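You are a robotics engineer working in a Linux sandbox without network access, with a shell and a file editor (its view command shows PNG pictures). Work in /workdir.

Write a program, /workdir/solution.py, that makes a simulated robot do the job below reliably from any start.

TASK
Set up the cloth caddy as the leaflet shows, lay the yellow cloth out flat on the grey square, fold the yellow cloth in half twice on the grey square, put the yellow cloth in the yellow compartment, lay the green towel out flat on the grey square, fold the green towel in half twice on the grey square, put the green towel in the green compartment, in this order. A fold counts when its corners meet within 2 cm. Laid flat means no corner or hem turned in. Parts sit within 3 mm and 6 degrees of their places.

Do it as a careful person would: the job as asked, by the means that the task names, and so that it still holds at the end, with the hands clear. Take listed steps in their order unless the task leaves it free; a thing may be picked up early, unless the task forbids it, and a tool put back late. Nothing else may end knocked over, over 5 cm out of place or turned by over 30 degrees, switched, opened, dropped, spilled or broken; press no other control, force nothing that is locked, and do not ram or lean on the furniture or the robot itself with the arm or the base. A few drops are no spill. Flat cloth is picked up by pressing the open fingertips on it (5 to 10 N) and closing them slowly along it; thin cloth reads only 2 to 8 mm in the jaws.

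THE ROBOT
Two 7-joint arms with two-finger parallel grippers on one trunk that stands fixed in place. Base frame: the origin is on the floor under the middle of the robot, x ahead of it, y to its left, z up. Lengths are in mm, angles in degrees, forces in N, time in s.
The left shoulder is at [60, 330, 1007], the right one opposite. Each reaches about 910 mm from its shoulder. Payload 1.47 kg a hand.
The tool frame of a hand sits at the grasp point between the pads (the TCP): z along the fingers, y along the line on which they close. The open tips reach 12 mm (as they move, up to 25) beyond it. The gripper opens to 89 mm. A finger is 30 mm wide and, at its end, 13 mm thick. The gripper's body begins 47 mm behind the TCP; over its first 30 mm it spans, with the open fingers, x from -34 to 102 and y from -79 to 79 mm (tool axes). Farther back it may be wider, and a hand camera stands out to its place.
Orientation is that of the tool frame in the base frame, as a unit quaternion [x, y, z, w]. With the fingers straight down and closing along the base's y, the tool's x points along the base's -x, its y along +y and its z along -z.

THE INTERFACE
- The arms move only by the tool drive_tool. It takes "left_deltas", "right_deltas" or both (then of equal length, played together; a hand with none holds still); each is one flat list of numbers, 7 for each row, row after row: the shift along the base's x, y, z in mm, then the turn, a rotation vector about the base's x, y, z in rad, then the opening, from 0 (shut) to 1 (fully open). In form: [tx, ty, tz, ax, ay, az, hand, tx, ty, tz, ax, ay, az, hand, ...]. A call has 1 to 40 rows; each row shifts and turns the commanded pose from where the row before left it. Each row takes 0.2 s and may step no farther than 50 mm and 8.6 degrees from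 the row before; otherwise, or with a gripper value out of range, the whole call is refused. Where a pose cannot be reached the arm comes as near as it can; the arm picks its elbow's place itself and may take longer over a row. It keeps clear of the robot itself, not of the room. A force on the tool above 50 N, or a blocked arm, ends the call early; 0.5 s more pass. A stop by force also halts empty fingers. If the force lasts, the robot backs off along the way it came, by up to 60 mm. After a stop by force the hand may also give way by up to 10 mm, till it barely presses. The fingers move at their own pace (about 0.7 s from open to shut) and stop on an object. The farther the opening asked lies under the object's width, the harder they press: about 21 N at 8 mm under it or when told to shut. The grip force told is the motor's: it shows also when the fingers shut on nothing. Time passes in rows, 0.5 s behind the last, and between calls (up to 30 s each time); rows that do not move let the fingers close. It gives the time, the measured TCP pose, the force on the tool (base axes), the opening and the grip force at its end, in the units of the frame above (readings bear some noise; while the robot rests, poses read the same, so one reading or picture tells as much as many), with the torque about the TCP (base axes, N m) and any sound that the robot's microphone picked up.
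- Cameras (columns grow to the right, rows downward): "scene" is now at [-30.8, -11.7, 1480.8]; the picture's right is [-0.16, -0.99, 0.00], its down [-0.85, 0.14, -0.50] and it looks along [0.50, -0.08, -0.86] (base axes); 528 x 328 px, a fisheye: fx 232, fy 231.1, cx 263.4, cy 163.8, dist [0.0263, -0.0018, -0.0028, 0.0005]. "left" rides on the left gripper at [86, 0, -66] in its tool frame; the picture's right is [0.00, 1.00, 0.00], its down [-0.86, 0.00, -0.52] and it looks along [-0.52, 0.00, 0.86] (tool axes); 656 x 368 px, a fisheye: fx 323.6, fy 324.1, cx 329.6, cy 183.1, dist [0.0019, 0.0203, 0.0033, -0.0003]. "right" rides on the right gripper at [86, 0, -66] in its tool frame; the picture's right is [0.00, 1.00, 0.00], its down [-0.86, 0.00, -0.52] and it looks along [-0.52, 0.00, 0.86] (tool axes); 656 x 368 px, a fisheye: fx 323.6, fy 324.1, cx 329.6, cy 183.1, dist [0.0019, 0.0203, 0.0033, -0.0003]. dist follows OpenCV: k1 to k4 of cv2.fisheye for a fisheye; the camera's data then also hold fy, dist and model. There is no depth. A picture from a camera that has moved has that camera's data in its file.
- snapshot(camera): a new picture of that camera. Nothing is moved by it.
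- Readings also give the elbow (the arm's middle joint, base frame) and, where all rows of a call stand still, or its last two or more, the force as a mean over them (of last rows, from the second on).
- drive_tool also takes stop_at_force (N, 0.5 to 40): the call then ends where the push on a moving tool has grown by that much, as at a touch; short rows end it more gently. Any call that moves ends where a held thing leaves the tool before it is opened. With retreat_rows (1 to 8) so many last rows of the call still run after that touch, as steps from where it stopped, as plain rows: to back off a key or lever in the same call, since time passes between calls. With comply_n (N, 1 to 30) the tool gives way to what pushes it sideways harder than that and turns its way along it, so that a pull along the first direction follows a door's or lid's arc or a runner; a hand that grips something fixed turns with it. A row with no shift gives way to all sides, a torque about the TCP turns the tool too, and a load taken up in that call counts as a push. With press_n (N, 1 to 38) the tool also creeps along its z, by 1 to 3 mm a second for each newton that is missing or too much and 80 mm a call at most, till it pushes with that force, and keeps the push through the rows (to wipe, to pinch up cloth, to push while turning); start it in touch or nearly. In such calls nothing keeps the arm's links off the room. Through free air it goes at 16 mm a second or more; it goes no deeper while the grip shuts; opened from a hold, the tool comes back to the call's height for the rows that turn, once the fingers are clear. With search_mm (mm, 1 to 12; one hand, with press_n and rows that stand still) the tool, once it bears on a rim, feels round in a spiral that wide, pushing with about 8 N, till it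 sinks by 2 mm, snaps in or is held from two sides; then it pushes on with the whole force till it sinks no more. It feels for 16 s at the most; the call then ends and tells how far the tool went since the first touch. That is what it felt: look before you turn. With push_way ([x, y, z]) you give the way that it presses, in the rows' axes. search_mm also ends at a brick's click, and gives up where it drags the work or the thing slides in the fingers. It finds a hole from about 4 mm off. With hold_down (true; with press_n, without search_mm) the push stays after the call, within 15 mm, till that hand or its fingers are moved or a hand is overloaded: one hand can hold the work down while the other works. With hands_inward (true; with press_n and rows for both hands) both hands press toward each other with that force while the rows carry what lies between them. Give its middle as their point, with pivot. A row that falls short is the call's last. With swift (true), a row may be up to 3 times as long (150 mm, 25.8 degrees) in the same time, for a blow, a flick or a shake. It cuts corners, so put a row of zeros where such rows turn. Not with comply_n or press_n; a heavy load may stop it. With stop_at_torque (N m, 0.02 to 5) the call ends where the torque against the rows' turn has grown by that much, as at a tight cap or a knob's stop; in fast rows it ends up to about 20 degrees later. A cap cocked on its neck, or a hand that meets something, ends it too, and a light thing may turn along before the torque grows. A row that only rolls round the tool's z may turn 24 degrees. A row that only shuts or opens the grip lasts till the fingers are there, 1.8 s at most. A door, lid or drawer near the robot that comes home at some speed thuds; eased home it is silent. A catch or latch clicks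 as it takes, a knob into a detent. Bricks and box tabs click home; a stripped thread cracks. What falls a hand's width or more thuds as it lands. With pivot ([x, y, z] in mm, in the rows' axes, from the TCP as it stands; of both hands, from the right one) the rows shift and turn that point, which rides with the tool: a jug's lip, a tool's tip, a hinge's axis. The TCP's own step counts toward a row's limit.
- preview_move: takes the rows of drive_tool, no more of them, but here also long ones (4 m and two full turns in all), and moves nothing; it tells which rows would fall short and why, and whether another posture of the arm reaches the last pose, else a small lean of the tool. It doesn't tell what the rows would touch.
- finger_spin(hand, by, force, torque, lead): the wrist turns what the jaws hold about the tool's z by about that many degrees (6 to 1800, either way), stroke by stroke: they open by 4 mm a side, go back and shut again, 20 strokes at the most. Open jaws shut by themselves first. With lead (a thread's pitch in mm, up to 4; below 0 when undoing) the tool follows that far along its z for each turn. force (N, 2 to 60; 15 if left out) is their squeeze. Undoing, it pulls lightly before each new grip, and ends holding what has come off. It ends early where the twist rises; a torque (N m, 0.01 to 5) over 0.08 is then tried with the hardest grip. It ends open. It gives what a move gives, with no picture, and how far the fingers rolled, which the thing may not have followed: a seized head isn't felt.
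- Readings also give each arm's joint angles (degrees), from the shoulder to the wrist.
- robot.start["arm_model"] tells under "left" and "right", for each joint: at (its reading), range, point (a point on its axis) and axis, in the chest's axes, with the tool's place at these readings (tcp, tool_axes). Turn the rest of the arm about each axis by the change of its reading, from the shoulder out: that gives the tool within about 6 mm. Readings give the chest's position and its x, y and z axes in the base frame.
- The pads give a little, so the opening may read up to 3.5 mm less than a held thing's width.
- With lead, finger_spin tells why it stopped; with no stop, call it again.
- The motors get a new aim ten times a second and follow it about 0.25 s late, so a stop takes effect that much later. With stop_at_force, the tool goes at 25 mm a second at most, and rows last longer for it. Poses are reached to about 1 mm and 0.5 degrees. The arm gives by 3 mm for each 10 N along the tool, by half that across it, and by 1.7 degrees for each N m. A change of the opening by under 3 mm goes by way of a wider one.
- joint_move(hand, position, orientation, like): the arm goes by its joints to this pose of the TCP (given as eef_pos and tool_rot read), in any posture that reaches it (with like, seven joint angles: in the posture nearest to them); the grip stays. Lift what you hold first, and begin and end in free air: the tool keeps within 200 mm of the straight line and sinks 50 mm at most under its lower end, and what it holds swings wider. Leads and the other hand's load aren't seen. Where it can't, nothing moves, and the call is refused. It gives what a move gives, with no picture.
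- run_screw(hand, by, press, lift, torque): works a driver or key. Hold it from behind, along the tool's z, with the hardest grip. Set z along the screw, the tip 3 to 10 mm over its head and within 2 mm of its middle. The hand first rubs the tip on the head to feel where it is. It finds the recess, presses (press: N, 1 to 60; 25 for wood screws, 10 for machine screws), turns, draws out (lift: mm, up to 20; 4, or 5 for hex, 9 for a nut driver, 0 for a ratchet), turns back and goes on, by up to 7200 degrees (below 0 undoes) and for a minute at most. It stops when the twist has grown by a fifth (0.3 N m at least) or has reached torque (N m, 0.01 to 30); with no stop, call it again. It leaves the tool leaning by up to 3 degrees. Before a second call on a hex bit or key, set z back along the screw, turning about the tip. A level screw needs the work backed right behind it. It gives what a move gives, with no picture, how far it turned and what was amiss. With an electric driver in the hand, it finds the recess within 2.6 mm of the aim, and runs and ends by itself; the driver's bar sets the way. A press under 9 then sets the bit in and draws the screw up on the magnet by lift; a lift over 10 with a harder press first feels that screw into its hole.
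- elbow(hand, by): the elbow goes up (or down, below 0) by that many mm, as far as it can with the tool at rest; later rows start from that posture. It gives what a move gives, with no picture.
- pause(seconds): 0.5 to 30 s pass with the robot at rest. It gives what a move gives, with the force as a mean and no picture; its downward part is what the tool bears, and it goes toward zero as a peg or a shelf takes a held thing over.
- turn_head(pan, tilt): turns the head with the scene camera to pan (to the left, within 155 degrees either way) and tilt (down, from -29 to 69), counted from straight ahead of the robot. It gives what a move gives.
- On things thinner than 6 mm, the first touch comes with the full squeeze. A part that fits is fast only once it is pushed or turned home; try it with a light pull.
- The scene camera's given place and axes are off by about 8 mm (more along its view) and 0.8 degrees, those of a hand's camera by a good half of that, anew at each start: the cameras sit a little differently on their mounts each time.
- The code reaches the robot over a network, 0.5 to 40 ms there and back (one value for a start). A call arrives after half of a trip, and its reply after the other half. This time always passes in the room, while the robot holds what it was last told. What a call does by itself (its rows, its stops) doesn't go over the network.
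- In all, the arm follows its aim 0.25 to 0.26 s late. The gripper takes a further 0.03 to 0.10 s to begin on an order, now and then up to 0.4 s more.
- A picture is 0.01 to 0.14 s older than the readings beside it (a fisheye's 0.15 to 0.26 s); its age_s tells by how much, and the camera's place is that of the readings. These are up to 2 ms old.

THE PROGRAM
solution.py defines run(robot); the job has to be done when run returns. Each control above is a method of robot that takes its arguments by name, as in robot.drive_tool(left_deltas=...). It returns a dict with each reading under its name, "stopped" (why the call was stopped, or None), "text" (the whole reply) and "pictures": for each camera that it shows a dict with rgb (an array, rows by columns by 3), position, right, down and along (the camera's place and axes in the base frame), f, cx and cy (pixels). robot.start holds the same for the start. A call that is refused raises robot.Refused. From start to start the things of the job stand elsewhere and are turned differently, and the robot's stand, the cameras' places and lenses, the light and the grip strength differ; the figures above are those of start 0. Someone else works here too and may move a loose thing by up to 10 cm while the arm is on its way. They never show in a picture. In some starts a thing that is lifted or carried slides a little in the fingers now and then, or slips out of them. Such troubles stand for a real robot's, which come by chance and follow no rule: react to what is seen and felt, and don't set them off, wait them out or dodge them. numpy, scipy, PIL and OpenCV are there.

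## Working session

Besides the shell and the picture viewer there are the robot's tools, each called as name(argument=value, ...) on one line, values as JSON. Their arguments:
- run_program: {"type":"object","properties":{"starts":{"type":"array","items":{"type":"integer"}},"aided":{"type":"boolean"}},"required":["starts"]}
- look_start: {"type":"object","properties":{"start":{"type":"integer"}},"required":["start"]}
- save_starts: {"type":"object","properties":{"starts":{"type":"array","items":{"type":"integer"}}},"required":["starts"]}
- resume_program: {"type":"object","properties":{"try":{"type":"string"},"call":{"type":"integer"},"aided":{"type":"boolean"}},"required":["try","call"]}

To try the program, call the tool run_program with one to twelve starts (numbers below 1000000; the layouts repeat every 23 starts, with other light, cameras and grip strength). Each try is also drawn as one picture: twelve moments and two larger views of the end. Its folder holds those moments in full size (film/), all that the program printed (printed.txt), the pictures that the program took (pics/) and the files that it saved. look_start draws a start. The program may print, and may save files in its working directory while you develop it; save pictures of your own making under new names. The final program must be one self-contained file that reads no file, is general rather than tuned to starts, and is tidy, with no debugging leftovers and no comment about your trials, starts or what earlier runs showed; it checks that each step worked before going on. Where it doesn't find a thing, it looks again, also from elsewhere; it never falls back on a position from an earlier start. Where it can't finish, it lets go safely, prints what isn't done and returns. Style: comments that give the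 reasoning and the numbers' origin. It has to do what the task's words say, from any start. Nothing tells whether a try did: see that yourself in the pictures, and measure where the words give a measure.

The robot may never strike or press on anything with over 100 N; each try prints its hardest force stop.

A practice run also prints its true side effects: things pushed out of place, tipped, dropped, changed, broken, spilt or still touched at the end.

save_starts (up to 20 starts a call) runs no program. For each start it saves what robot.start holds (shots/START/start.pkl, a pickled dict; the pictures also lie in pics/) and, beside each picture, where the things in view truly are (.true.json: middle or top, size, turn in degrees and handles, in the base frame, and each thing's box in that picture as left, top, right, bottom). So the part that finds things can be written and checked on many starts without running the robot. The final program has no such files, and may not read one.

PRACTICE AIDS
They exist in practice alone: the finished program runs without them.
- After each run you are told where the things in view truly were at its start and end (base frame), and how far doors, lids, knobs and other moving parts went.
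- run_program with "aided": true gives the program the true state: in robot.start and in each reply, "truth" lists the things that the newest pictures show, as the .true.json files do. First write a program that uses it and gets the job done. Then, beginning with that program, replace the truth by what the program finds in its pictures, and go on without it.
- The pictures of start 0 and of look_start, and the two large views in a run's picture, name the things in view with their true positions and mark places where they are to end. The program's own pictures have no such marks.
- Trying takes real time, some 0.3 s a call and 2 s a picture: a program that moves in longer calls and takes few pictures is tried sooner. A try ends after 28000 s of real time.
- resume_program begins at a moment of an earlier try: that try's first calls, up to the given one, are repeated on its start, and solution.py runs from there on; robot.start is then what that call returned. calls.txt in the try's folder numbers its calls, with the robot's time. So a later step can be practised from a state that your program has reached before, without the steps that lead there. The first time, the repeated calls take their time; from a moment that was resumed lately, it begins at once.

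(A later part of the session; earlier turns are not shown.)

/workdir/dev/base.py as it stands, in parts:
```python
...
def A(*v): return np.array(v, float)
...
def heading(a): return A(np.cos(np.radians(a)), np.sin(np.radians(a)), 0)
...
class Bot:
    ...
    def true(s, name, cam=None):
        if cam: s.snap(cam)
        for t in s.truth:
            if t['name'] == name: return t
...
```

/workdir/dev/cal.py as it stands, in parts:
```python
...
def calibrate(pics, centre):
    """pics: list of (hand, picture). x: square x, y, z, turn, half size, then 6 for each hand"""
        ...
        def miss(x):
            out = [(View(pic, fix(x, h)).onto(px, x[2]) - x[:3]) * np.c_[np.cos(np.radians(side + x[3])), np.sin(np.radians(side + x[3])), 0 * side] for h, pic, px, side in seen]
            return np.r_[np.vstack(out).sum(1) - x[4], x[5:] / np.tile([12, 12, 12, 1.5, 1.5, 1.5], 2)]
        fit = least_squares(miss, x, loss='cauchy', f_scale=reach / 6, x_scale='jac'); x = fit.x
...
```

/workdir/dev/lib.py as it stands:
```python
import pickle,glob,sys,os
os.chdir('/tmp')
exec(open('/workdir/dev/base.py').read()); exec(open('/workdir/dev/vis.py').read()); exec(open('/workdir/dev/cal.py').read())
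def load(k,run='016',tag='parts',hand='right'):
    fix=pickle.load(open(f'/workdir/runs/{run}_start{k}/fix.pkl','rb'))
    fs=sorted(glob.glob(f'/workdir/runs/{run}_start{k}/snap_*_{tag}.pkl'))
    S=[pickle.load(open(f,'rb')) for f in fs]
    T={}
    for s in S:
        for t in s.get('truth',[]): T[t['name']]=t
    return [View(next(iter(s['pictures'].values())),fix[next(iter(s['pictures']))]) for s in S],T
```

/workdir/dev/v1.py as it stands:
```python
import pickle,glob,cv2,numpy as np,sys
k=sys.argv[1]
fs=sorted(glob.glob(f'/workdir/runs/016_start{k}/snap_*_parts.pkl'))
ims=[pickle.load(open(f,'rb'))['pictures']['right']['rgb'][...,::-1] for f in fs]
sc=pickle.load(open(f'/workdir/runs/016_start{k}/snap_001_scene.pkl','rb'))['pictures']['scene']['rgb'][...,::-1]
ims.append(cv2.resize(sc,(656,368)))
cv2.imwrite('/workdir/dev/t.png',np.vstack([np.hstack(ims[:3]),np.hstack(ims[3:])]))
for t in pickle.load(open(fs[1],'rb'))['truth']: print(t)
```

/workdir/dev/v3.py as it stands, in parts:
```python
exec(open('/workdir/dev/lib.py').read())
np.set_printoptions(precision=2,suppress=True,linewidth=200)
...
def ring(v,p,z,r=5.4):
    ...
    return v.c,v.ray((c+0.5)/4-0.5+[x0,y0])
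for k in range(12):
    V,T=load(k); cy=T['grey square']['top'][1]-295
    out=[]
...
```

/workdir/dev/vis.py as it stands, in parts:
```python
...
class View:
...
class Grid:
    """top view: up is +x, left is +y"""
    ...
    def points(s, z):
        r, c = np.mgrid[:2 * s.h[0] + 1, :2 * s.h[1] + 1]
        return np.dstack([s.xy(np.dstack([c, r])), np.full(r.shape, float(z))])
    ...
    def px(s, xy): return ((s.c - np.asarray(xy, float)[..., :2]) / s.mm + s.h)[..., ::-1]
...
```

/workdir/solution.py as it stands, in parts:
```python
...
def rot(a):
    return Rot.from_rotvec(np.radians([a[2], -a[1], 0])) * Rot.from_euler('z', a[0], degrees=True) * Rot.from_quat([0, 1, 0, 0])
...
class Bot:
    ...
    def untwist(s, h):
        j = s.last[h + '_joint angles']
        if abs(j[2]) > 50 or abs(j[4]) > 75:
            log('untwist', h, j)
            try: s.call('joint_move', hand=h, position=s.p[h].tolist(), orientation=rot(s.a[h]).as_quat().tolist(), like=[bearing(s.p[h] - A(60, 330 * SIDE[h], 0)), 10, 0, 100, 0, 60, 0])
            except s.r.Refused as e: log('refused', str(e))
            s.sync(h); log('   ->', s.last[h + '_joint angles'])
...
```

```bash
cd /workdir; cat > dev/v4.py <<'E'
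src=open('/workdir/dev/v3.py').read().split('for k in range(12)')[0]; exec(src)
cal=open('/workdir/dev/cal.py').read().replace("x[5:] / np.tile","(x[2]-Z0)*W0,x[5:] / np.tile"); exec(cal)
for k in range(12):
  S=[pickle.load(open(f,'rb')) for f in sorted(glob.glob(f'/workdir/runs/016_start{k}/snap_*_cal.pkl'))]
  pics=[next(iter(s['pictures'].items())) for s in S]
  _,T=load(k); cy=T['grey square']['top'][1]-295
  for Z0,W0 in ((740,0),(740.3,3)):
    x,e,n=calibrate(pics,A(*T['grey square']['top']))
    V=[View(pickle.load(open(f,'rb'))['pictures']['right'],x[11:]) for f in sorted(glob.glob(f'/workdir/runs/016_start{k}/snap_*_parts.pkl'))]
    out=[]
    for xx,vi in ((550,4),(690,3)):
        for v in (V[1],V[vi]):
            p=A(xx,cy-107,770); c,r=ring(v,p,770); out.append((c-p)[:2])
    print(k,x[:5]-np.r_[T['grey square']['top'],0,175],round(e,3),*out)
E
python3 dev/v4.py
```

```text
0 [ 0.53 -1.42  1.41  0.03  0.18] 0.209 [-0.98 -0.74] [-0.76 -1.52] [-0.39 -0.55] [-0.68 -1.77]
0 [ 0.53 -1.42  1.31  0.04  0.18] 0.211 [-0.93 -0.79] [-0.73 -1.58] [-0.43 -0.59] [-0.64 -1.85]
1 [-0.87 -0.12  1.52  0.06  0.39] 0.245 [-1.59 -0.02] [-1.66 -0.69] [-1.08  0.09] [-2.15 -1.08]
1 [-0.87 -0.12  1.42  0.06  0.39] 0.248 [-1.53 -0.06] [-1.62 -0.74] [-1.11  0.05] [-2.05 -1.12]
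2 [0.25 0.56 0.83 0.02 0.25] 0.206 [-0.75  0.52] [-0.8  -0.05] [-0.19  0.57] [-1.17 -0.27]
2 [0.24 0.55 0.62 0.03 0.25] 0.215 [-0.63  0.5 ] [-0.8  -0.16] [-0.32  0.58] [-1.12 -0.38]
3 [-0.16 -0.94  0.92  0.05  0.27] 0.253 [-1.54 -0.81] [-1.01 -1.59] [-1.4 -0.8] [-1.54 -1.55]
3 [-0.15 -0.95  0.78  0.05  0.27] 0.254 [-1.5  -0.86] [-0.96 -1.66] [-1.45 -0.84] [-1.45 -1.63]
4 [ 0.29 -0.96  2.81  0.03  0.07] 0.202 [-1.23  0.19] [-0.89 -0.34] [-0.05  0.37] [-1.96 -0.96]
4 [ 0.29 -0.96  2.8   0.03  0.07] 0.2 [-1.19  0.2 ] [-0.86 -0.38] [-0.05  0.38] [-1.94 -0.99]
5 [-0.6  -0.5   1.06  0.09  0.22] 0.211 [-1.25 -0.23] [-1.5  -0.72] [-0.76 -0.23] [-1.57 -1.62]
5 [-0.6  -0.51  0.99  0.09  0.22] 0.212 [-1.25 -0.15] [-1.51 -0.77] [-0.76 -0.23] [-1.55 -1.69]
6 [-0.25 -0.68  0.99  0.03  0.14] 0.222 [-1.02 -0.65] [-1.17 -1.18] [-0.7  -0.58] [-1.08 -1.18]
6 [-0.25 -0.68  0.84  0.03  0.14] 0.225 [-0.95 -0.7 ] [-1.13 -1.26] [-0.76 -0.61] [-1.03 -1.25]
7 [-0.29 -0.79  2.12  0.02  0.31] 0.183 [-1.64 -0.1 ] [-1.27 -1.06] [-1.06  0.04] [-1.55 -1.44]
7 [-0.29 -0.79  2.07  0.01  0.31] 0.18 [-1.63 -0.09] [-1.28 -1.11] [-1.08  0.06] [-1.55 -1.45]
8 [0.41 0.1  1.23 0.   0.05] 0.214 [-0.34 -0.01] [-0.74 -0.27] [-0.24  0.21] [-0.36 -0.46]
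8 [0.41 0.1  1.15 0.   0.05] 0.215 [-0.31 -0.04] [-0.68 -0.32] [-0.26  0.16] [-0.32 -0.47]
9 [ 0.65  0.01  1.54 -0.03 -0.01] 0.199 [-0.47 -0.09] [-0.13 -0.25] [ 0.46 -0.29] [-0.4  -0.16]
9 [ 0.65  0.01  1.48 -0.03 -0.01] 0.201 [-0.49 -0.08] [-0.13 -0.26] [ 0.45 -0.32] [-0.38 -0.19]
10 [0.22 0.36 0.2  0.01 0.37] 0.22 [-0.74  0.42] [-0.67 -0.54] [-0.82  0.57] [-0.88 -0.94]
10 [0.22 0.36 0.27 0.01 0.37] 0.22 [-0.75  0.42] [-0.66 -0.52] [-0.83  0.6 ] [-0.93 -0.91]
11 [ 1.02 -0.23  2.38  0.01  0.15] 0.216 [-0.89  0.49] [-0.16 -0.1 ] [0.67 0.38] [-0.45 -0.23]
11 [ 1.02 -0.23  2.34  0.01  0.15] 0.214 [-0.86  0.48] [-0.14 -0.12] [0.66 0.37] [-0.41 -0.23]
```

```bash
cd /workdir; cat > dev/v5.py <<'E'
exec(open('/workdir/dev/lib.py').read())
ims=[]
for k in range(23):
    T={}
    for f in glob.glob(f'/workdir/shots/{k}/**/*.true.json',recursive=True):
        d=json.load(open(f)); d=d if isinstance(d,list) else d.get('things',d)
        for t in d: T[t['name']]=t
    if k<12: T.update(load(k)[1])
    sy=T['grey square']['top'][1]
    G=Grid((610,sy-520),(240,150),1.0); im=np.zeros(G.points(0).shape[:2]+(3,),np.uint8)
    def box(c,l,w,a,col): cv2.fillConvexPoly(im,np.int32([G.px(A(*c[:2])+heading(a)[:2]*l/2*i+heading(a+90)[:2]*w/2*j) for i,j in ((1,1),(1,-1),(-1,-1),(-1,1))]),col)
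    box((620,sy-295),376,188,0,(200,200,200)); box((550,sy-402),26,26,0,(160,160,160)); box((690,sy-402),26,26,0,(160,160,160))
    for n,col in (('slotted rest',(80,80,80)),('divider',(255,255,255)),('marker holder',(200,220,230)),('yellow marker peg',(0,200,230)),('green marker peg',(0,200,0))):
        if n not in T: continue
        t=T[n]
        if 'peg' in n:
            if t['tilt']>20: box(t['centre'],22,42,t['yaw'],col)
            else: cv2.circle(im,tuple(np.int32(G.px(t['centre']))),11,col,-1)
        else: box(t['centre'],t['size'][0],t['size'][1],t['yaw'],col)
    cv2.putText(im,f'{k} {sy}',(150,470),0,0.8,(0,0,255),2)
    ims.append(cv2.resize(np.pad(im,((2,2),(2,2),(0,0)),constant_values=90),None,fx=0.75,fy=0.75,interpolation=cv2.INTER_AREA))
ims.append(ims[0]*0)
cv2.imwrite('/workdir/dev/t.png',np.vstack([np.hstack(ims[i:i+8]) for i in (0,8,16)]))
E
python3 dev/v5.py; python3 dev/v1.py 6 >/dev/null; cp dev/t.png dev/t2.png; python3 dev/v5.py
```

```text
(no output)
```

View /workdir/dev/t.png

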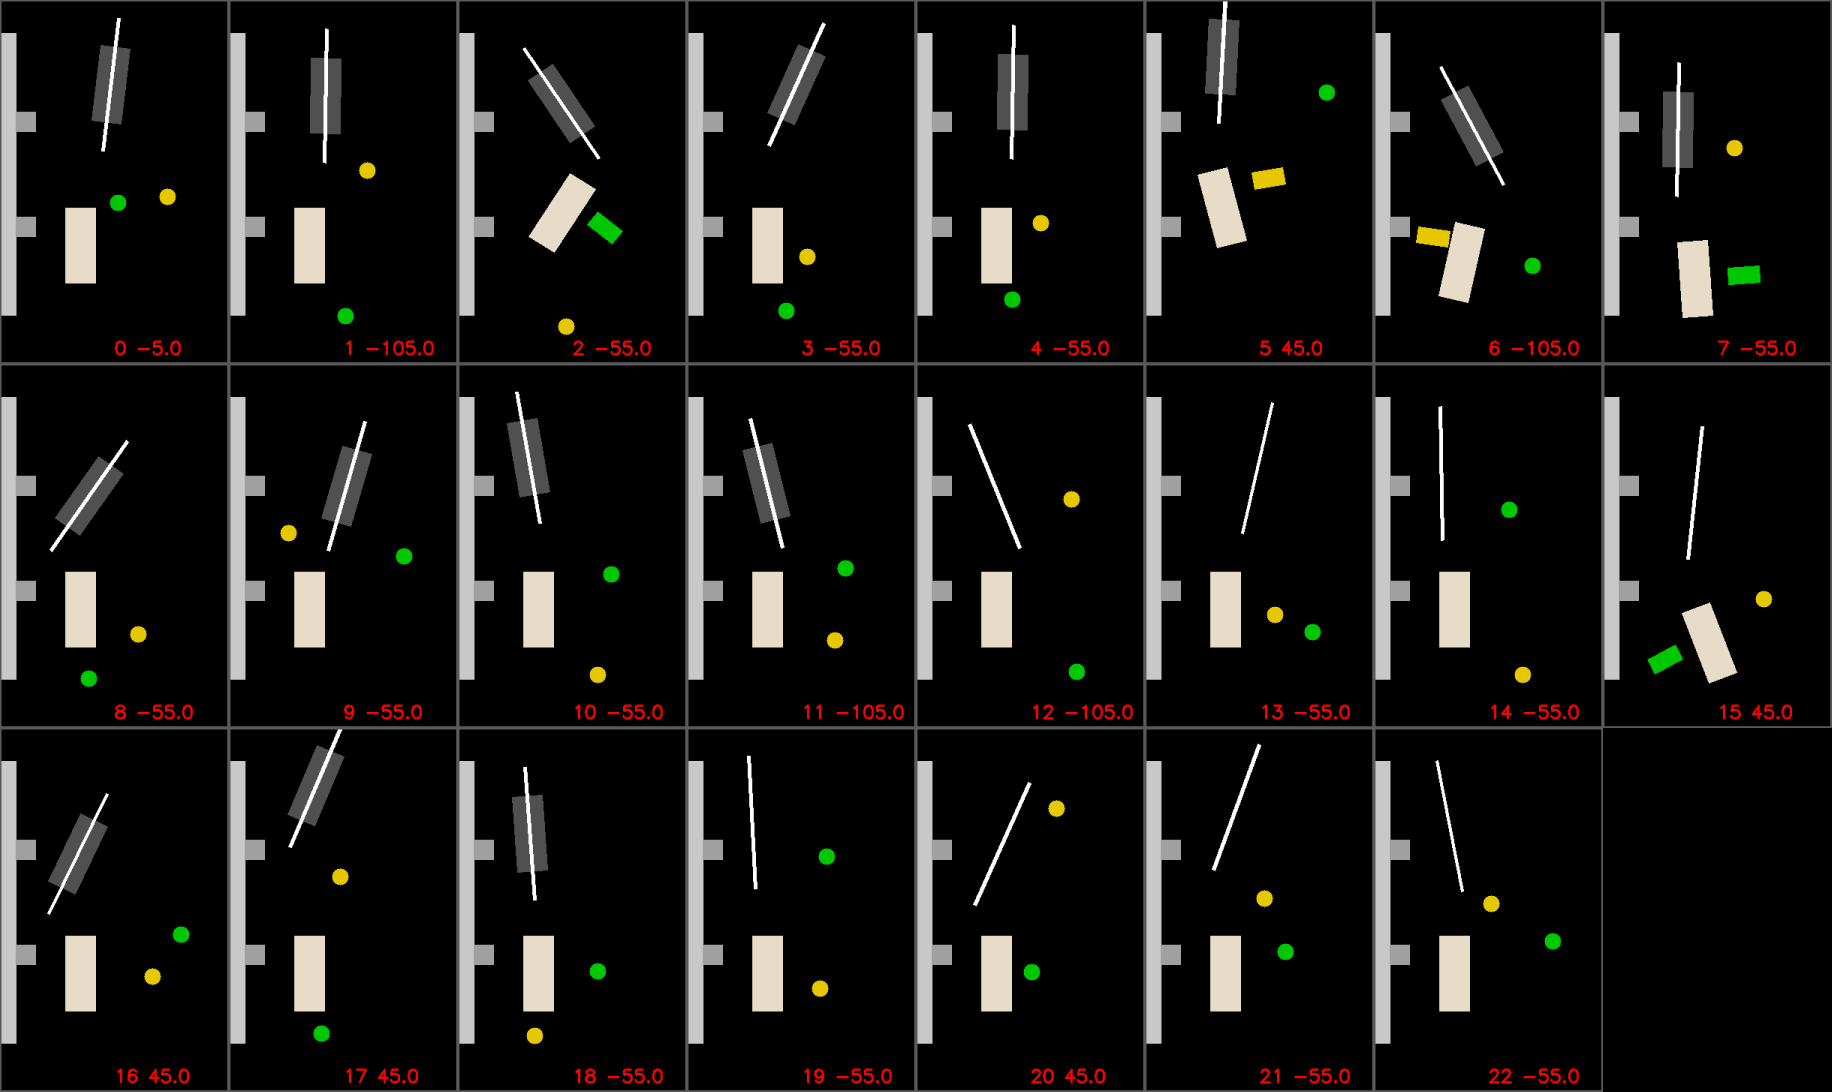

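View /workdir/dev/t2.png

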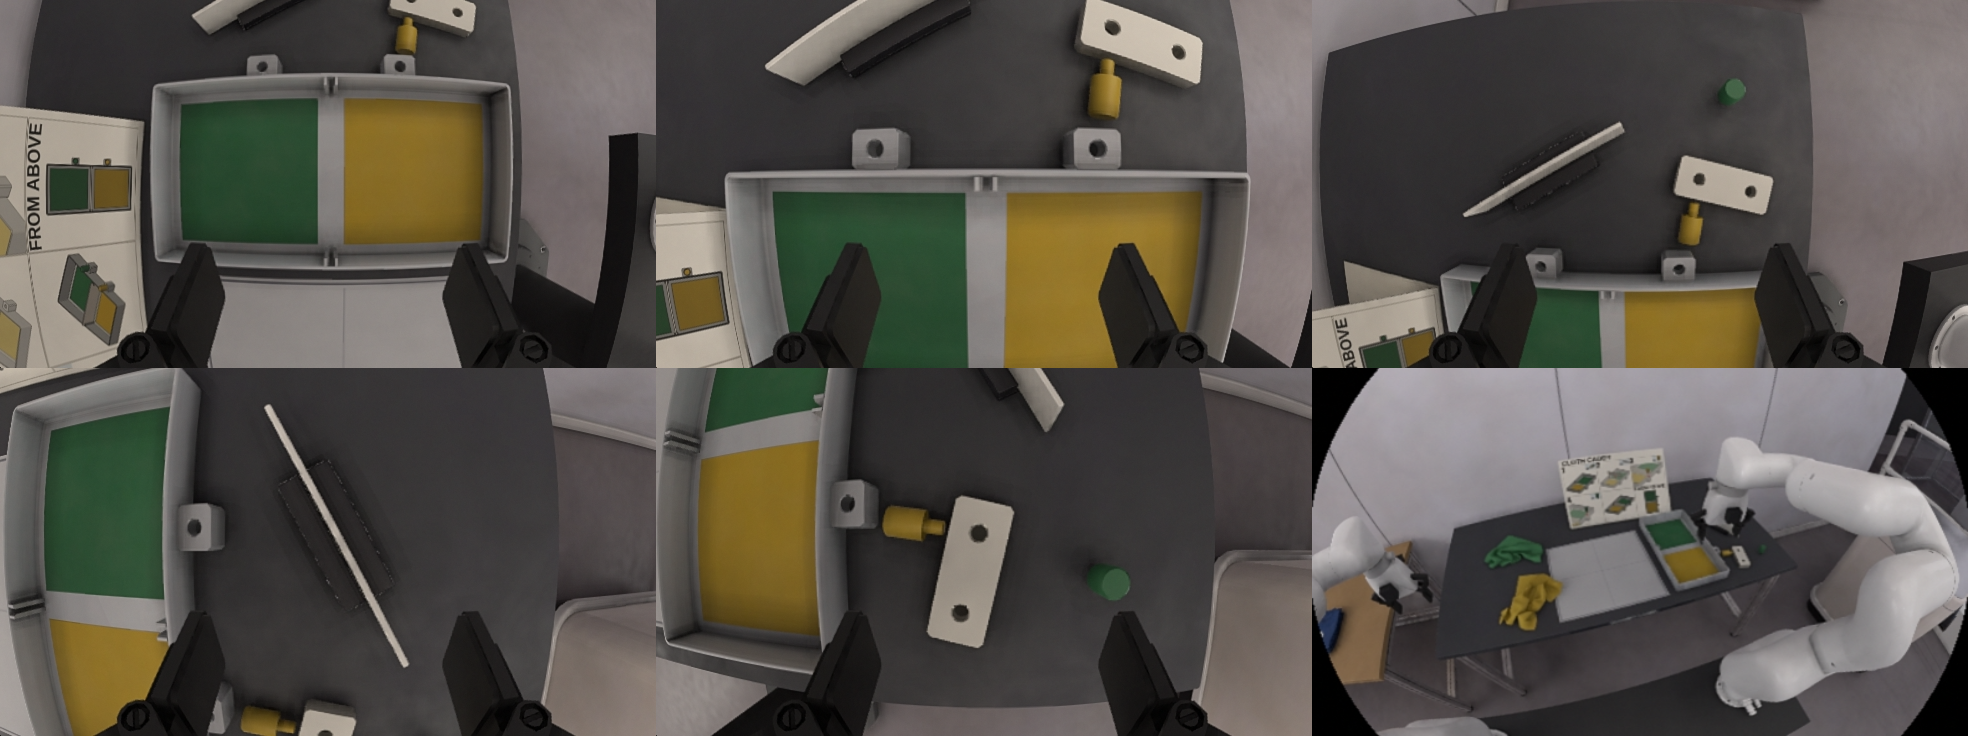

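```bash
mkdir -p /workdir/src; cd /workdir/src
cat > p1_motion.py <<'E'
"""Sets up the cloth caddy, then flattens, folds twice and stows the yellow cloth and the green towel.

Lengths are in mm, angles in degrees, forces in N. Places are in the base frame, except that heights
are counted from the table top. "Near" and "far" are along x, as the robot sees them.
"""
import cv2
import numpy as np
from scipy import ndimage as ndi
from scipy.optimize import least_squares
from scipy.spatial.transform import Rotation as Rot
import pickle  #D
LOG = open('log.txt', 'a')  #D
def log(*a): print(*[np.round(x, 1).tolist() if isinstance(x, np.ndarray) else round(float(x), 2) if isinstance(x, (float, np.floating)) else x for x in a], file=LOG, flush=True)  #D

L, R = 'left', 'right'
BOTH = (L, R)
SIDE = {L: 1, R: -1}
OTHER = {L: R, R: L}

# From the robot's description.
SHOULDER = {L: (60, 330), R: (60, -330)}
FULL_OPENING = 89
TIP = 25                    # the shut fingertips reach this far beyond the TCP
CAMERA = (86, 0, -66)       # the hand camera's place in the tool frame
CAMERA_LEAN = 29            # with the tool leaning so, the camera looks about straight down
# From its joint axes: the wrist lies this far behind the TCP, and at table height it can be
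# this far from the shoulder with a little to spare.
WRIST, WRIST_REACH = 290, 706
DESK_HEIGHT = 740           # a standard desk; only the first guess, the survey feels the real height


class Failed(Exception):
    """A step could not be done, even after trying again."""


# ---------------------------------------------------------------- geometry

def vec(*numbers):
    return np.array(numbers, float)


UP = vec(0, 0, 1)


def norm(v):
    return np.linalg.norm(v, axis=-1)


def unit(v):
    return v / (norm(v) + 1e-12)


def at(p, z):
    """The point above p at height z."""
    return vec(p[0], p[1], z)


def heading(angle):
    return vec(np.cos(np.radians(angle)), np.sin(np.radians(angle)))


def bearing(v):
    return float(np.degrees(np.arctan2(v[1], v[0])))


def wrap(angle, period=360):
    return (angle + period / 2) % period - period / 2


def cross(a, b):
    return a[..., 0] * b[..., 1] - a[..., 1] * b[..., 0]


def azimuth(hand, p):
    return bearing(p[:2] - SHOULDER[hand])


def radius(hand, p):
    return float(norm(p[:2] - SHOULDER[hand]))


def attitude(yaw, lean=0.0, way=0.0):
    """A hand's attitude as three numbers that can be added and interpolated.

    The fingers point down and close across the bearing yaw, toward which the camera looks; then
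    they are swung out by lean toward the bearing way. The yaw is never wrapped, since the wrist's
    stop must not be crossed: it lies where the camera looks straight away from the shoulder.
    """
    return np.r_[yaw, lean * heading(way)]


def easy_yaw(hand, p, yaw, period=360):
    """The equal of yaw that keeps the wrist nearest the middle of its range at p."""
    middle = 180 + azimuth(hand, p)
    return middle + wrap(yaw - middle, period)


def rotation(a):
    return (Rot.from_rotvec(np.radians([a[2], -a[1], 0])) * Rot.from_euler('z', a[0], degrees=True)
            * Rot.from_quat([0, 1, 0, 0]))


def attitude_of(rot, near_yaw):
    fingers = rot.apply(UP)
    a = attitude(0, np.degrees(np.arccos(np.clip(-fingers[2], -1, 1))), bearing(fingers))
    a[0] = near_yaw + wrap(-bearing((rotation(a).inv() * rot).apply([1, 0, 0])) - near_yaw)
    return a


def tips_at(p, a):
    """The pose (TCP, attitude) that puts the end of the fingers at p."""
    return p - TIP * rotation(a).apply(UP), a


def camera_over(p, height, yaw=180, more_lean=0):
    """The pose (TCP, attitude) from which the hand camera looks down on p."""
    a = attitude(yaw, CAMERA_LEAN + more_lean, yaw + 180)
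    return at(p, height) - rotation(a).apply(CAMERA), a


def lean_to_reach(hand, p, way):
    """The least lean toward way that brings the wrist within reach for fingers at p."""
    for lean in range(0, 33, 2):
        if radius(hand, p[:2] - WRIST * np.sin(np.radians(lean)) * heading(way)) < WRIST_REACH:
            return lean
    return 90


# A waiting hand hangs in front of its shoulder, clear of the table and of the other arm.
PARK = {L: (vec(430, 400, 260), attitude(190)), R: (vec(430, -400, 260), attitude(170))}


# ---------------------------------------------------------------- motion

class Arms:
    """Turns waypoints into rows for drive_tool and keeps each hand's aim: p, a and jaw (in mm)."""

    def __init__(self, robot):
        self.robot, self.last = robot, robot.start
        self.level = DESK_HEIGHT
        self.mount = {camera: np.zeros(6) for camera in (L, R, 'scene')}
        self.p, self.a, self.jaw = {}, {}, {}
        self.calls = self.shots = 0  #D
        for hand in BOTH:
            # The last joint tells how far the wrist is wound up.
            wound = SIDE[hand] * self.last[hand + '_joint angles'][6]
            self.a[hand] = attitude(180 + azimuth(hand, self.place(hand)) + wound)
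            self.jaw[hand] = FULL_OPENING
            self.sync(hand)

    def place(self, hand):
        return np.array(self.last[hand + '_eef_pos']) - self.level * UP

    def turned(self, hand):
        return Rot.from_quat(self.last[hand + '_tool_rot'])

    def opening(self, hand):
        return self.last[hand + '_opening']

    def holds(self, hand):
        """Empty jaws read 0; the thinnest thing here, one layer of cloth, reads 2."""
        return self.jaw[hand] == 0 and self.opening(hand) > 0.8

    def sync(self, hand):
        self.p[hand] = self.place(hand)
        self.a[hand] = attitude_of(self.turned(hand), self.a[hand][0])

    def view(self, camera):
        reply = self.robot.snapshot(camera=camera)
        self.calls += 1; self.shots += 1; self.truth = {t['name']: t for t in reply.get('truth', [])}  #D
        pickle.dump(dict(pic=reply['pictures'][camera], level=self.level, mount=self.mount[camera], truth=self.truth, last={k: v for k, v in self.last.items() if k not in ('pictures', 'truth')}), open(f'snap_{self.shots:03d}_{camera}.pkl', 'wb'))  #D
        return View(reply['pictures'][camera], self.level, self.mount[camera])

    def rows(self, rows, **options):
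        """Plays {hand: rows}. True if they ran to their end and the hands arrived."""
        for first in range(0, len(next(iter(rows.values()))), 40):
            deltas = {hand + '_deltas': np.ravel(rows[hand][first:first + 40]).astype(float).tolist() for hand in rows}
            self.last = self.robot.drive_tool(**deltas, **options)
            self.calls += 1  #D
            if 'sound' in self.last['text'].lower() or 'heard' in self.last['text'].lower(): log('   SOUND', [l for l in self.last['text'].split('\n') if 'sound' in l.lower() or 'heard' in l.lower()])  #D
            if self.last['stopped']:
                if 'as much as was asked' not in self.last['stopped']: log('   STOP', self.calls, self.last['stopped'])  #D
                break
        arrived = not self.last['stopped']
        for hand in rows:
            off = np.degrees((self.turned(hand) * rotation(self.a[hand]).inv()).magnitude())
            short = norm(self.place(hand) - self.p[hand]) > 12 or off > 3
            if short and not self.last['stopped'] and 'press_n' not in options: log('   SHORT', self.calls, hand, self.p[hand], self.a[hand], self.place(hand), off, self.last[hand + '_joint angles'])  #D
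            if short or self.last['stopped'] or 'press_n' in options:
                self.sync(hand)
            arrived &= not short
        return arrived

    def path(self, waypoints, step=48, turn=8.3, wait=0, **options):
        """Goes through waypoints {hand: (p, a, jaw)}; what is None or left out stays as it is.

        step and turn are the most for one row, just under drive_tool's limits; wait adds still rows.
        """
        hands = [hand for hand in BOTH if any(hand in w for w in waypoints)]
        rows = {hand: [] for hand in hands}
        for w in waypoints:
            goal = {}
            for hand in hands:
                given = (*w.get(hand, ()), None, None, None)
                now = (self.p[hand], self.a[hand], self.jaw[hand])
                goal[hand] = [old if new is None else new for old, new in zip(now, given)]
            n = max(1, *(int(np.ceil(norm(goal[hand][0] - self.p[hand]) / step - 1e-6)) for hand in hands))
            while True:
                turns = {}
                for hand in hands:
                    stages = [rotation(a) for a in np.linspace(self.a[hand], goal[hand][1], n + 1)]
                    turns[hand] = [(b * a.inv()).as_rotvec() for a, b in zip(stages, stages[1:])]
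                most = np.degrees(norm(np.array(list(turns.values()))).max())
                if most <= turn:
                    break
                n = max(n + 1, int(n * most / turn))
            for hand in hands:
                p, a, jaw = goal[hand]
                rows[hand] += [[*(p - self.p[hand]) / n, *t, jaw / FULL_OPENING] for t in turns[hand]]
                self.p[hand], self.a[hand], self.jaw[hand] = p, a, jaw
        for hand in hands:
            rows[hand] += [[0] * 6 + [self.jaw[hand] / FULL_OPENING]] * wait
        return self.rows(rows, **options)

    def move(self, hand, p=None, a=None, jaw=None, **options):
        return self.path([{hand: (p, a, jaw)}], **options)

    def rise(self, hands, by, **options):
        return self.path([{hand: (self.p[hand] + by * UP,) for hand in hands}], **options)

    def grip(self, hands, jaw):
        self.path([{hand: (None, None, jaw) for hand in hands}])

    def settle(self, hand, p, a, jaw=None):
        """Goes to a pose and takes out what the arm missed it by (about 1 mm and 0.5 degrees)."""
        arrived = self.move(hand, p, a, jaw, wait=1)
        if arrived:
            log('   settle', self.place(hand) - p, attitude_of(self.turned(hand), a[0]) - a)  #D
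            self.sync(hand)
            arrived = self.move(hand, p, a, wait=1)
            log('       ->', self.place(hand) - p, attitude_of(self.turned(hand), a[0]) - a)  #D
        return arrived

    def press(self, hand, force, rows=4, **options):
        still = [0] * 6 + [self.jaw[hand] / FULL_OPENING]
        self.rows({hand: [still] * rows}, press_n=force, push_way=[0, 0, -1], **options)

    def feel(self, hand, p, a, force):
        """Presses the shut fingertips on what should be at p and returns the height found."""
        self.path([{hand: (*tips_at(p + 35 * UP, a), 0)}, {hand: tips_at(p + 7 * UP, a)}])
        self.move(hand, *tips_at(p - 7 * UP, a), step=2, stop_at_force=3)
        if self.last['stopped']:
            self.press(hand, force)
        height = (self.place(hand) + TIP * self.turned(hand).apply(UP))[2]
        log('   feel', p, height, self.last[hand + '_ft_force'])  #D
        self.rise([hand], 35)
        return height

    def look(self, hand, p, height, yaw=180, more_lean=0):
        """A hand's picture of p from above; the still rows outlast the picture's lag of 0.26 s."""
        jaw = 0 if self.holds(hand) else FULL_OPENING
        self.path([{hand: (*camera_over(p, height, yaw, more_lean), jaw), OTHER[hand]: PARK[OTHER[hand]]}], wait=3)
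        return self.view(hand)

    def untwist(self, hand):
        """Long turns can leave the elbow swung aside, where the arm soon runs out of reach."""
        joints = self.last[hand + '_joint angles']
        if abs(joints[2]) > 50 or abs(joints[4]) > 75:
            plain = [azimuth(hand, self.p[hand]), 10, 0, 100, 0, 60, 0]
            try:
                self.last = self.robot.joint_move(hand=hand, position=(self.p[hand] + self.level * UP).tolist(),
                                                  orientation=rotation(self.a[hand]).as_quat().tolist(), like=plain)
            except self.robot.Refused:
                log('   untwist refused', hand, joints)  #D
                return
            self.calls += 1; log('   untwist', hand, joints, self.last[hand + '_joint angles'])  #D
            self.sync(hand)
E
cat > p2_vision.py <<'E'


# ---------------------------------------------------------------- pictures

class View:
    """A picture with its fisheye camera; mount corrects the camera's place (mm) and axes (degrees)."""

    def __init__(self, picture, level, mount):
        self.picture, self.rgb = picture, np.asarray(picture['rgb'])
        axes = Rot.from_matrix(np.array([picture['right'], picture['down'], picture['along']], float).T)
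        self.eye = np.array(picture['position']) - level * UP + axes.apply(mount[:3])
        self.axes = (axes * Rot.from_rotvec(np.radians(mount[3:]))).as_matrix()
        self.focal, self.centre = vec(picture['f'], picture['fy']), vec(picture['cx'], picture['cy'])

    def bend(self, angle):
        return angle * np.polyval([*self.picture['dist'][::-1], 1], angle * angle)

    def project(self, points):
        q = (points - self.eye) @ self.axes
        r = norm(q[..., :2]) + 1e-9
        angle = np.minimum(np.arctan2(r, q[..., 2]), 1.7)   # the lens model holds only in front
        return q[..., :2] * (self.bend(angle) / r)[..., None] * self.focal + self.centre

    def ray(self, pixels):
        d = (pixels - self.centre) / self.focal
        angle = r = norm(d) + 1e-9
        for _ in range(6):
            angle = angle - (self.bend(angle) - r)
        return np.concatenate([d * (np.sin(angle) / r)[..., None], np.cos(angle)[..., None]], -1) @ self.axes.T

    def onto(self, pixels, z):
        """Where the pixels' rays meet the height z, as x and y."""
        d = self.ray(pixels)
        return (self.eye + d * ((z - self.eye[2]) / d[..., 2])[..., None])[..., :2]

    def shows(self, pixels):
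        return np.all((pixels > 4) & (pixels < np.array(self.rgb.shape[1::-1]) - 5), -1)

    def sample(self, image, xy, z):
        pixels = self.project(np.dstack([xy, np.full(xy.shape[:2], z)])).astype(np.float32)
        return cv2.remap(image, pixels[..., 0], pixels[..., 1], cv2.INTER_LINEAR)

    def plan(self, image, grid, z):
        """The image as seen straight from above, true to scale for things at height z."""
        return self.sample(image, grid.points, z)

    def whiteness(self):
        """Brightness, less twice the colour: high for the square, the caddy and the divider."""
        rgb = self.rgb.astype(np.float32)
        return np.maximum(2 * rgb.min(-1) - rgb.max(-1), 0)

    def chroma(self, colour):
        """Mixes in proportion across an edge, so it places edges well; but it varies with the light."""
        r, g, b = np.moveaxis(self.rgb.astype(np.float32), -1, 0)
        return (r + g) / 2 - b if colour == 'yellow' else g - (r + b) / 2

    def colourness(self, colour):
        """About 1 on the colour and 0 off it, in light or shade: ratios, scaled by the cloths' own."""
        r, g, b = np.moveaxis(cv2.GaussianBlur(self.rgb, (0, 0), 0.7).astype(np.float32), -1, 0)
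        if colour == 'yellow':
            return np.where((g > 0.62 * r) & (r > 0.95 * g), (np.minimum(r, 1.2 * g) - b) / (r + 12), 0) / 0.8
        return (g - np.maximum(r, 0.9 * b)) / (g + 10) / 0.42

    def edge(self, image, starts, z, way, reach):
        """The pixels where the image falls most steeply along way, within reach of each start."""
        t = np.arange(-reach, reach + 0.1, 0.25)
        profiles = self.sample(image, starts[:, None] + t[:, None] * way, z)
        fall = -ndi.gaussian_filter1d(profiles, 3, axis=1, order=1, mode='nearest')
        k, each = np.clip(fall.argmax(1), 1, len(t) - 2), np.arange(len(starts))
        before, peak, after = fall[each, k - 1], fall[each, k], fall[each, k + 1]
        shift = t[k] + 0.125 * (before - after) / np.minimum(before - 2 * peak + after, -1e-6)
        pixels = self.project(np.c_[starts + shift[:, None] * way, np.full(len(starts), z)])
        clear = (peak > 0.7 * np.percentile(peak, 75)) & (np.abs(shift) < reach - 1)
        return pixels[clear & self.shows(pixels)]


class Grid:
    """The places of a plan's pixels: up is +x, left is +y."""

    def __init__(self, centre, half, mm=1.0):
        self.centre, self.mm = centre[:2], mm
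        self.half = np.round(np.broadcast_to(half, 2) / mm).astype(int)
        rows, columns = np.indices(2 * self.half + 1)
        self.points = self.xy(np.dstack([columns, rows]))

    def xy(self, pixels):
        return self.centre - (pixels[..., ::-1] - self.half) * self.mm

    def blobs(self, mask, least, most=np.inf):
        """The mask's connected parts with an area (mm2) in that range, each as a mask."""
        labels, _ = ndi.label(mask)
        areas = np.bincount(labels.ravel()) * self.mm ** 2
        return [labels == k for k in range(1, len(areas)) if least < areas[k] < most]

    def middle(self, mask):
        return self.points[mask].mean(0)


def oblong(points):
    """The smallest rectangle round the points: its middle, length, width and bearing."""
    middle, (a, b), angle = cv2.minAreaRect(points.astype(np.float32))
    return vec(*middle), max(a, b), min(a, b), angle + 90 * (b > a)


# ---------------------------------------------------------------- the square, and the cameras' mounts

SQUARE = 175    # half the grey square's side, as measured in the pictures


def spot_square(view, near, reach):
    """The middle of the square: the place that is bright just inside all four sides, dark outside."""
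    grid = Grid(near, np.add(reach, SQUARE + 30), 2.5)
    plan = np.log(view.plan(view.whiteness(), grid, 0) + 10)
    inner, outer, band = (int(mm / grid.mm) for mm in (SQUARE - 12, SQUARE + 12, 1.6 * SQUARE))
    contrasts = []
    for axis in (0, 1):
        bands = ndi.uniform_filter1d(ndi.uniform_filter1d(plan, 4, axis), band, 1 - axis)
        contrasts += [np.roll(bands, way * inner, axis) - np.roll(bands, way * outer, axis) for way in (1, -1)]
    score = np.min(contrasts, 0) + np.mean(contrasts, 0)
    score[np.any(np.abs(grid.points - near) > reach, -1)] = 0
    return grid.points.reshape(-1, 2)[score.argmax()] if score.max() > 0.8 else None


def fit_mounts(pictures, centre, level):
    """Finds the hand cameras' mounting errors, such that all pictures show one and the same square.

    The unknowns: the square's x, y, height, turn and half side, then six for each camera.
    """
    def view(x, hand, picture):
        return View(picture, level, x[5:11] if hand == L else x[11:])

    def misses(x):
        edges = [view(x, hand, picture).onto(pixels, x[2]) - x[:2] for hand, picture, _, pixels in seen]
        out = [edge @ heading(x[3] + side) - x[4] for edge, (_, _, side, _) in zip(edges, seen)]
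        # A weak pull toward no error, at about three times the errors that the description gives.
        return np.r_[np.concatenate(out), x[5:] / np.tile([12, 12, 12, 1.5, 1.5, 1.5], 2)]

    x = np.r_[centre, 0, 0, SQUARE, np.zeros(12)]
    for reach in (22, 6, 3):
        seen = []
        for hand, picture in pictures:
            v = view(x, hand, picture)
            for side in (0, 90, 180, 270):
                out, along = heading(x[3] + side), heading(x[3] + side + 90)
                starts = x[:2] + out * x[4] + np.linspace(-160, 160, 33)[:, None] * along
                seen.append((hand, picture, side, v.edge(v.whiteness(), starts, x[2], out, reach)))
        fit = least_squares(misses, x, loss='cauchy', f_scale=reach / 6, x_scale='jac')
        x = fit.x
    log('mounts', np.round(x, 2).tolist(), np.median(np.abs(fit.fun)), len(fit.fun))  #D
    return x, np.median(np.abs(fit.fun))


def scene_views(arms):
    """Pictures of the whole table with the hands out of the way, the head turned anew for each."""
    arms.path([PARK], wait=2)
    yield arms.view('scene')
    for pan in (0, -25, 25):
        arms.robot.turn_head(pan=pan, tilt=55)
        arms.robot.pause(seconds=0.5)
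        yield arms.view('scene')


def survey(arms):
    """Finds the square and the table's height, and calibrates the hand cameras on the square."""
    for scene in scene_views(arms):
        square = spot_square(scene, vec(600, 0), (250, 450))
        if square is not None:
            square = spot_square(arms.look(L, square, 440), square, 50)
        if square is None:
            continue
        # Straight down, then slanted and turned both ways: so each error shows differently.
        pictures = [(hand, arms.look(hand, square + (x, SIDE[hand] * y), z, 180 + SIDE[hand] * turn, lean).picture)
                    for hand in BOTH for x, y, z, turn, lean in
                    ((0, 0, 440, 0, 0), (-60, 90, 330, -80, -10), (110, 140, 230, 0, -22), (-40, 50, 330, 75, -22))]
        x, miss = fit_mounts(pictures, square, arms.level)
        if miss < 0.8:
            arms.mount.update({L: x[5:11], R: x[11:]})
            arms.level += arms.feel(R, at(x[:2] - (60, 60), x[2]), attitude(200), 4)
            log('level', arms.level)  #D
            for hand in BOTH:
                arms.sync(hand)
            return x[:2]
    raise Failed('the grey square was not found')
E
cat > ../dev/mk.sh <<'E'
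#!/bin/bash
cat "$@" > /workdir/solution.py
E
cat > ../dev/lib.py <<'E'
import glob,sys,os,json
os.chdir('/tmp')
for f in ('p1_motion','p2_vision','p3_caddy','p4_cloth'):
    if os.path.exists(f'/workdir/src/{f}.py'): exec(open(f'/workdir/src/{f}.py').read())
LOG=sys.stdout
np.set_printoptions(precision=2,suppress=True,linewidth=200)
def old(k,tag='parts',run='016'):
    fix=pickle.load(open(f'/workdir/runs/{run}_start{k}/fix.pkl','rb'))
    S=[pickle.load(open(f,'rb')) for f in sorted(glob.glob(f'/workdir/runs/{run}_start{k}/snap_*_{tag}.pkl'))]
    T={t['name']:t for s in S for t in s.get('truth',[])}
    return [View(next(iter(s['pictures'].values())),740,fix[next(iter(s['pictures']))]) for s in S],T
def snap(run,k,n):
    s=pickle.load(open(glob.glob(f'/workdir/runs/{run}_start{k}/snap_{n:03d}_*.pkl')[0],'rb'))
    v=View(s['pic'],s['level'],s['mount']); v.s=s; return v
E
cat > ../dev/t5.py <<'E'
exec(open('/workdir/dev/lib.py').read())
for k in range(12):
    V,T=old(k,'scene'); sq=vec(*T['grey square']['top'][:2]); s=spot_square(V[0],vec(600,0),(250,450))
    v=old(k,'cal')[0][1]; v=View(v.picture,740,np.zeros(6)); s2=spot_square(v,s,50)
    v=old(k)[0][0]; c=vec(620,sq[1]-295); out=[]
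    for col,sg in (('yellow',-1),('green',1)):
        for side in (0,90,180,270):
            o=heading(side); px=v.edge(v.chroma(col),c+(sg*94,0)+o*79+np.linspace(-60,60,13)[:,None]*heading(side+90),4,o,9)
            out.append(np.median((v.onto(px,4)-c)@o))
    print(k,s-sq,s2-sq,np.array(out))
E
python3 ../dev/t5.py
```

```text
0 [27.5  0. ] [  2.5 -10. ] [-14.21  77.33 172.14  78.54 172.4   77.63 -14.56  78.49]
1 [-12.5  -2.5] [ 0.  -2.5] [-15.51  78.29 173.62  77.79 170.8   78.29 -13.42  77.49]
2 [17.5 17.5] [2.5 0. ] [-14.72  78.48 172.64  77.49 171.44  78.6  -14.07  77.17]
3 [-15. -10.] [5. 0.] [-14.78  77.74 172.6   78.18 171.84  77.53 -13.72  78.09]
4 [  7.5 -10. ] [0. 0.] [-14.5   78.12 172.6   78.03 172.33  77.89 -14.71  77.58]
5 [-5.  0.] [-5.  0.] [-15.02  77.94 173.17  78.45 171.58  77.87 -13.65  77.97]
6 [-7.5  0. ] [ 5.  -7.5] [-14.54  77.82 172.49  78.45 171.96  77.9  -13.84  78.13]
7 [25.  12.5] [5. 0.] [-15.04  77.92 172.99  78.09 171.38  77.75 -14.09  78.01]
8 [ 15. -10.] [ 5.  -2.5] [-14.28  78.13 172.12  77.29 171.65  78.21 -14.81  76.93]
9 [35.  -2.5] [-2.5 -7.5] [-13.89  78.46 172.27  77.82 172.61  78.37 -14.73  77.88]
10 [-17.5  10. ] [0. 5.] [-14.63  77.96 171.98  77.58 171.45  77.77 -14.02  77.4 ]
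11 [ 2.5 -5. ] [ 5.  12.5] [-13.52  78.61 171.75  77.73 173.59  78.68 -15.4   77.58]
```

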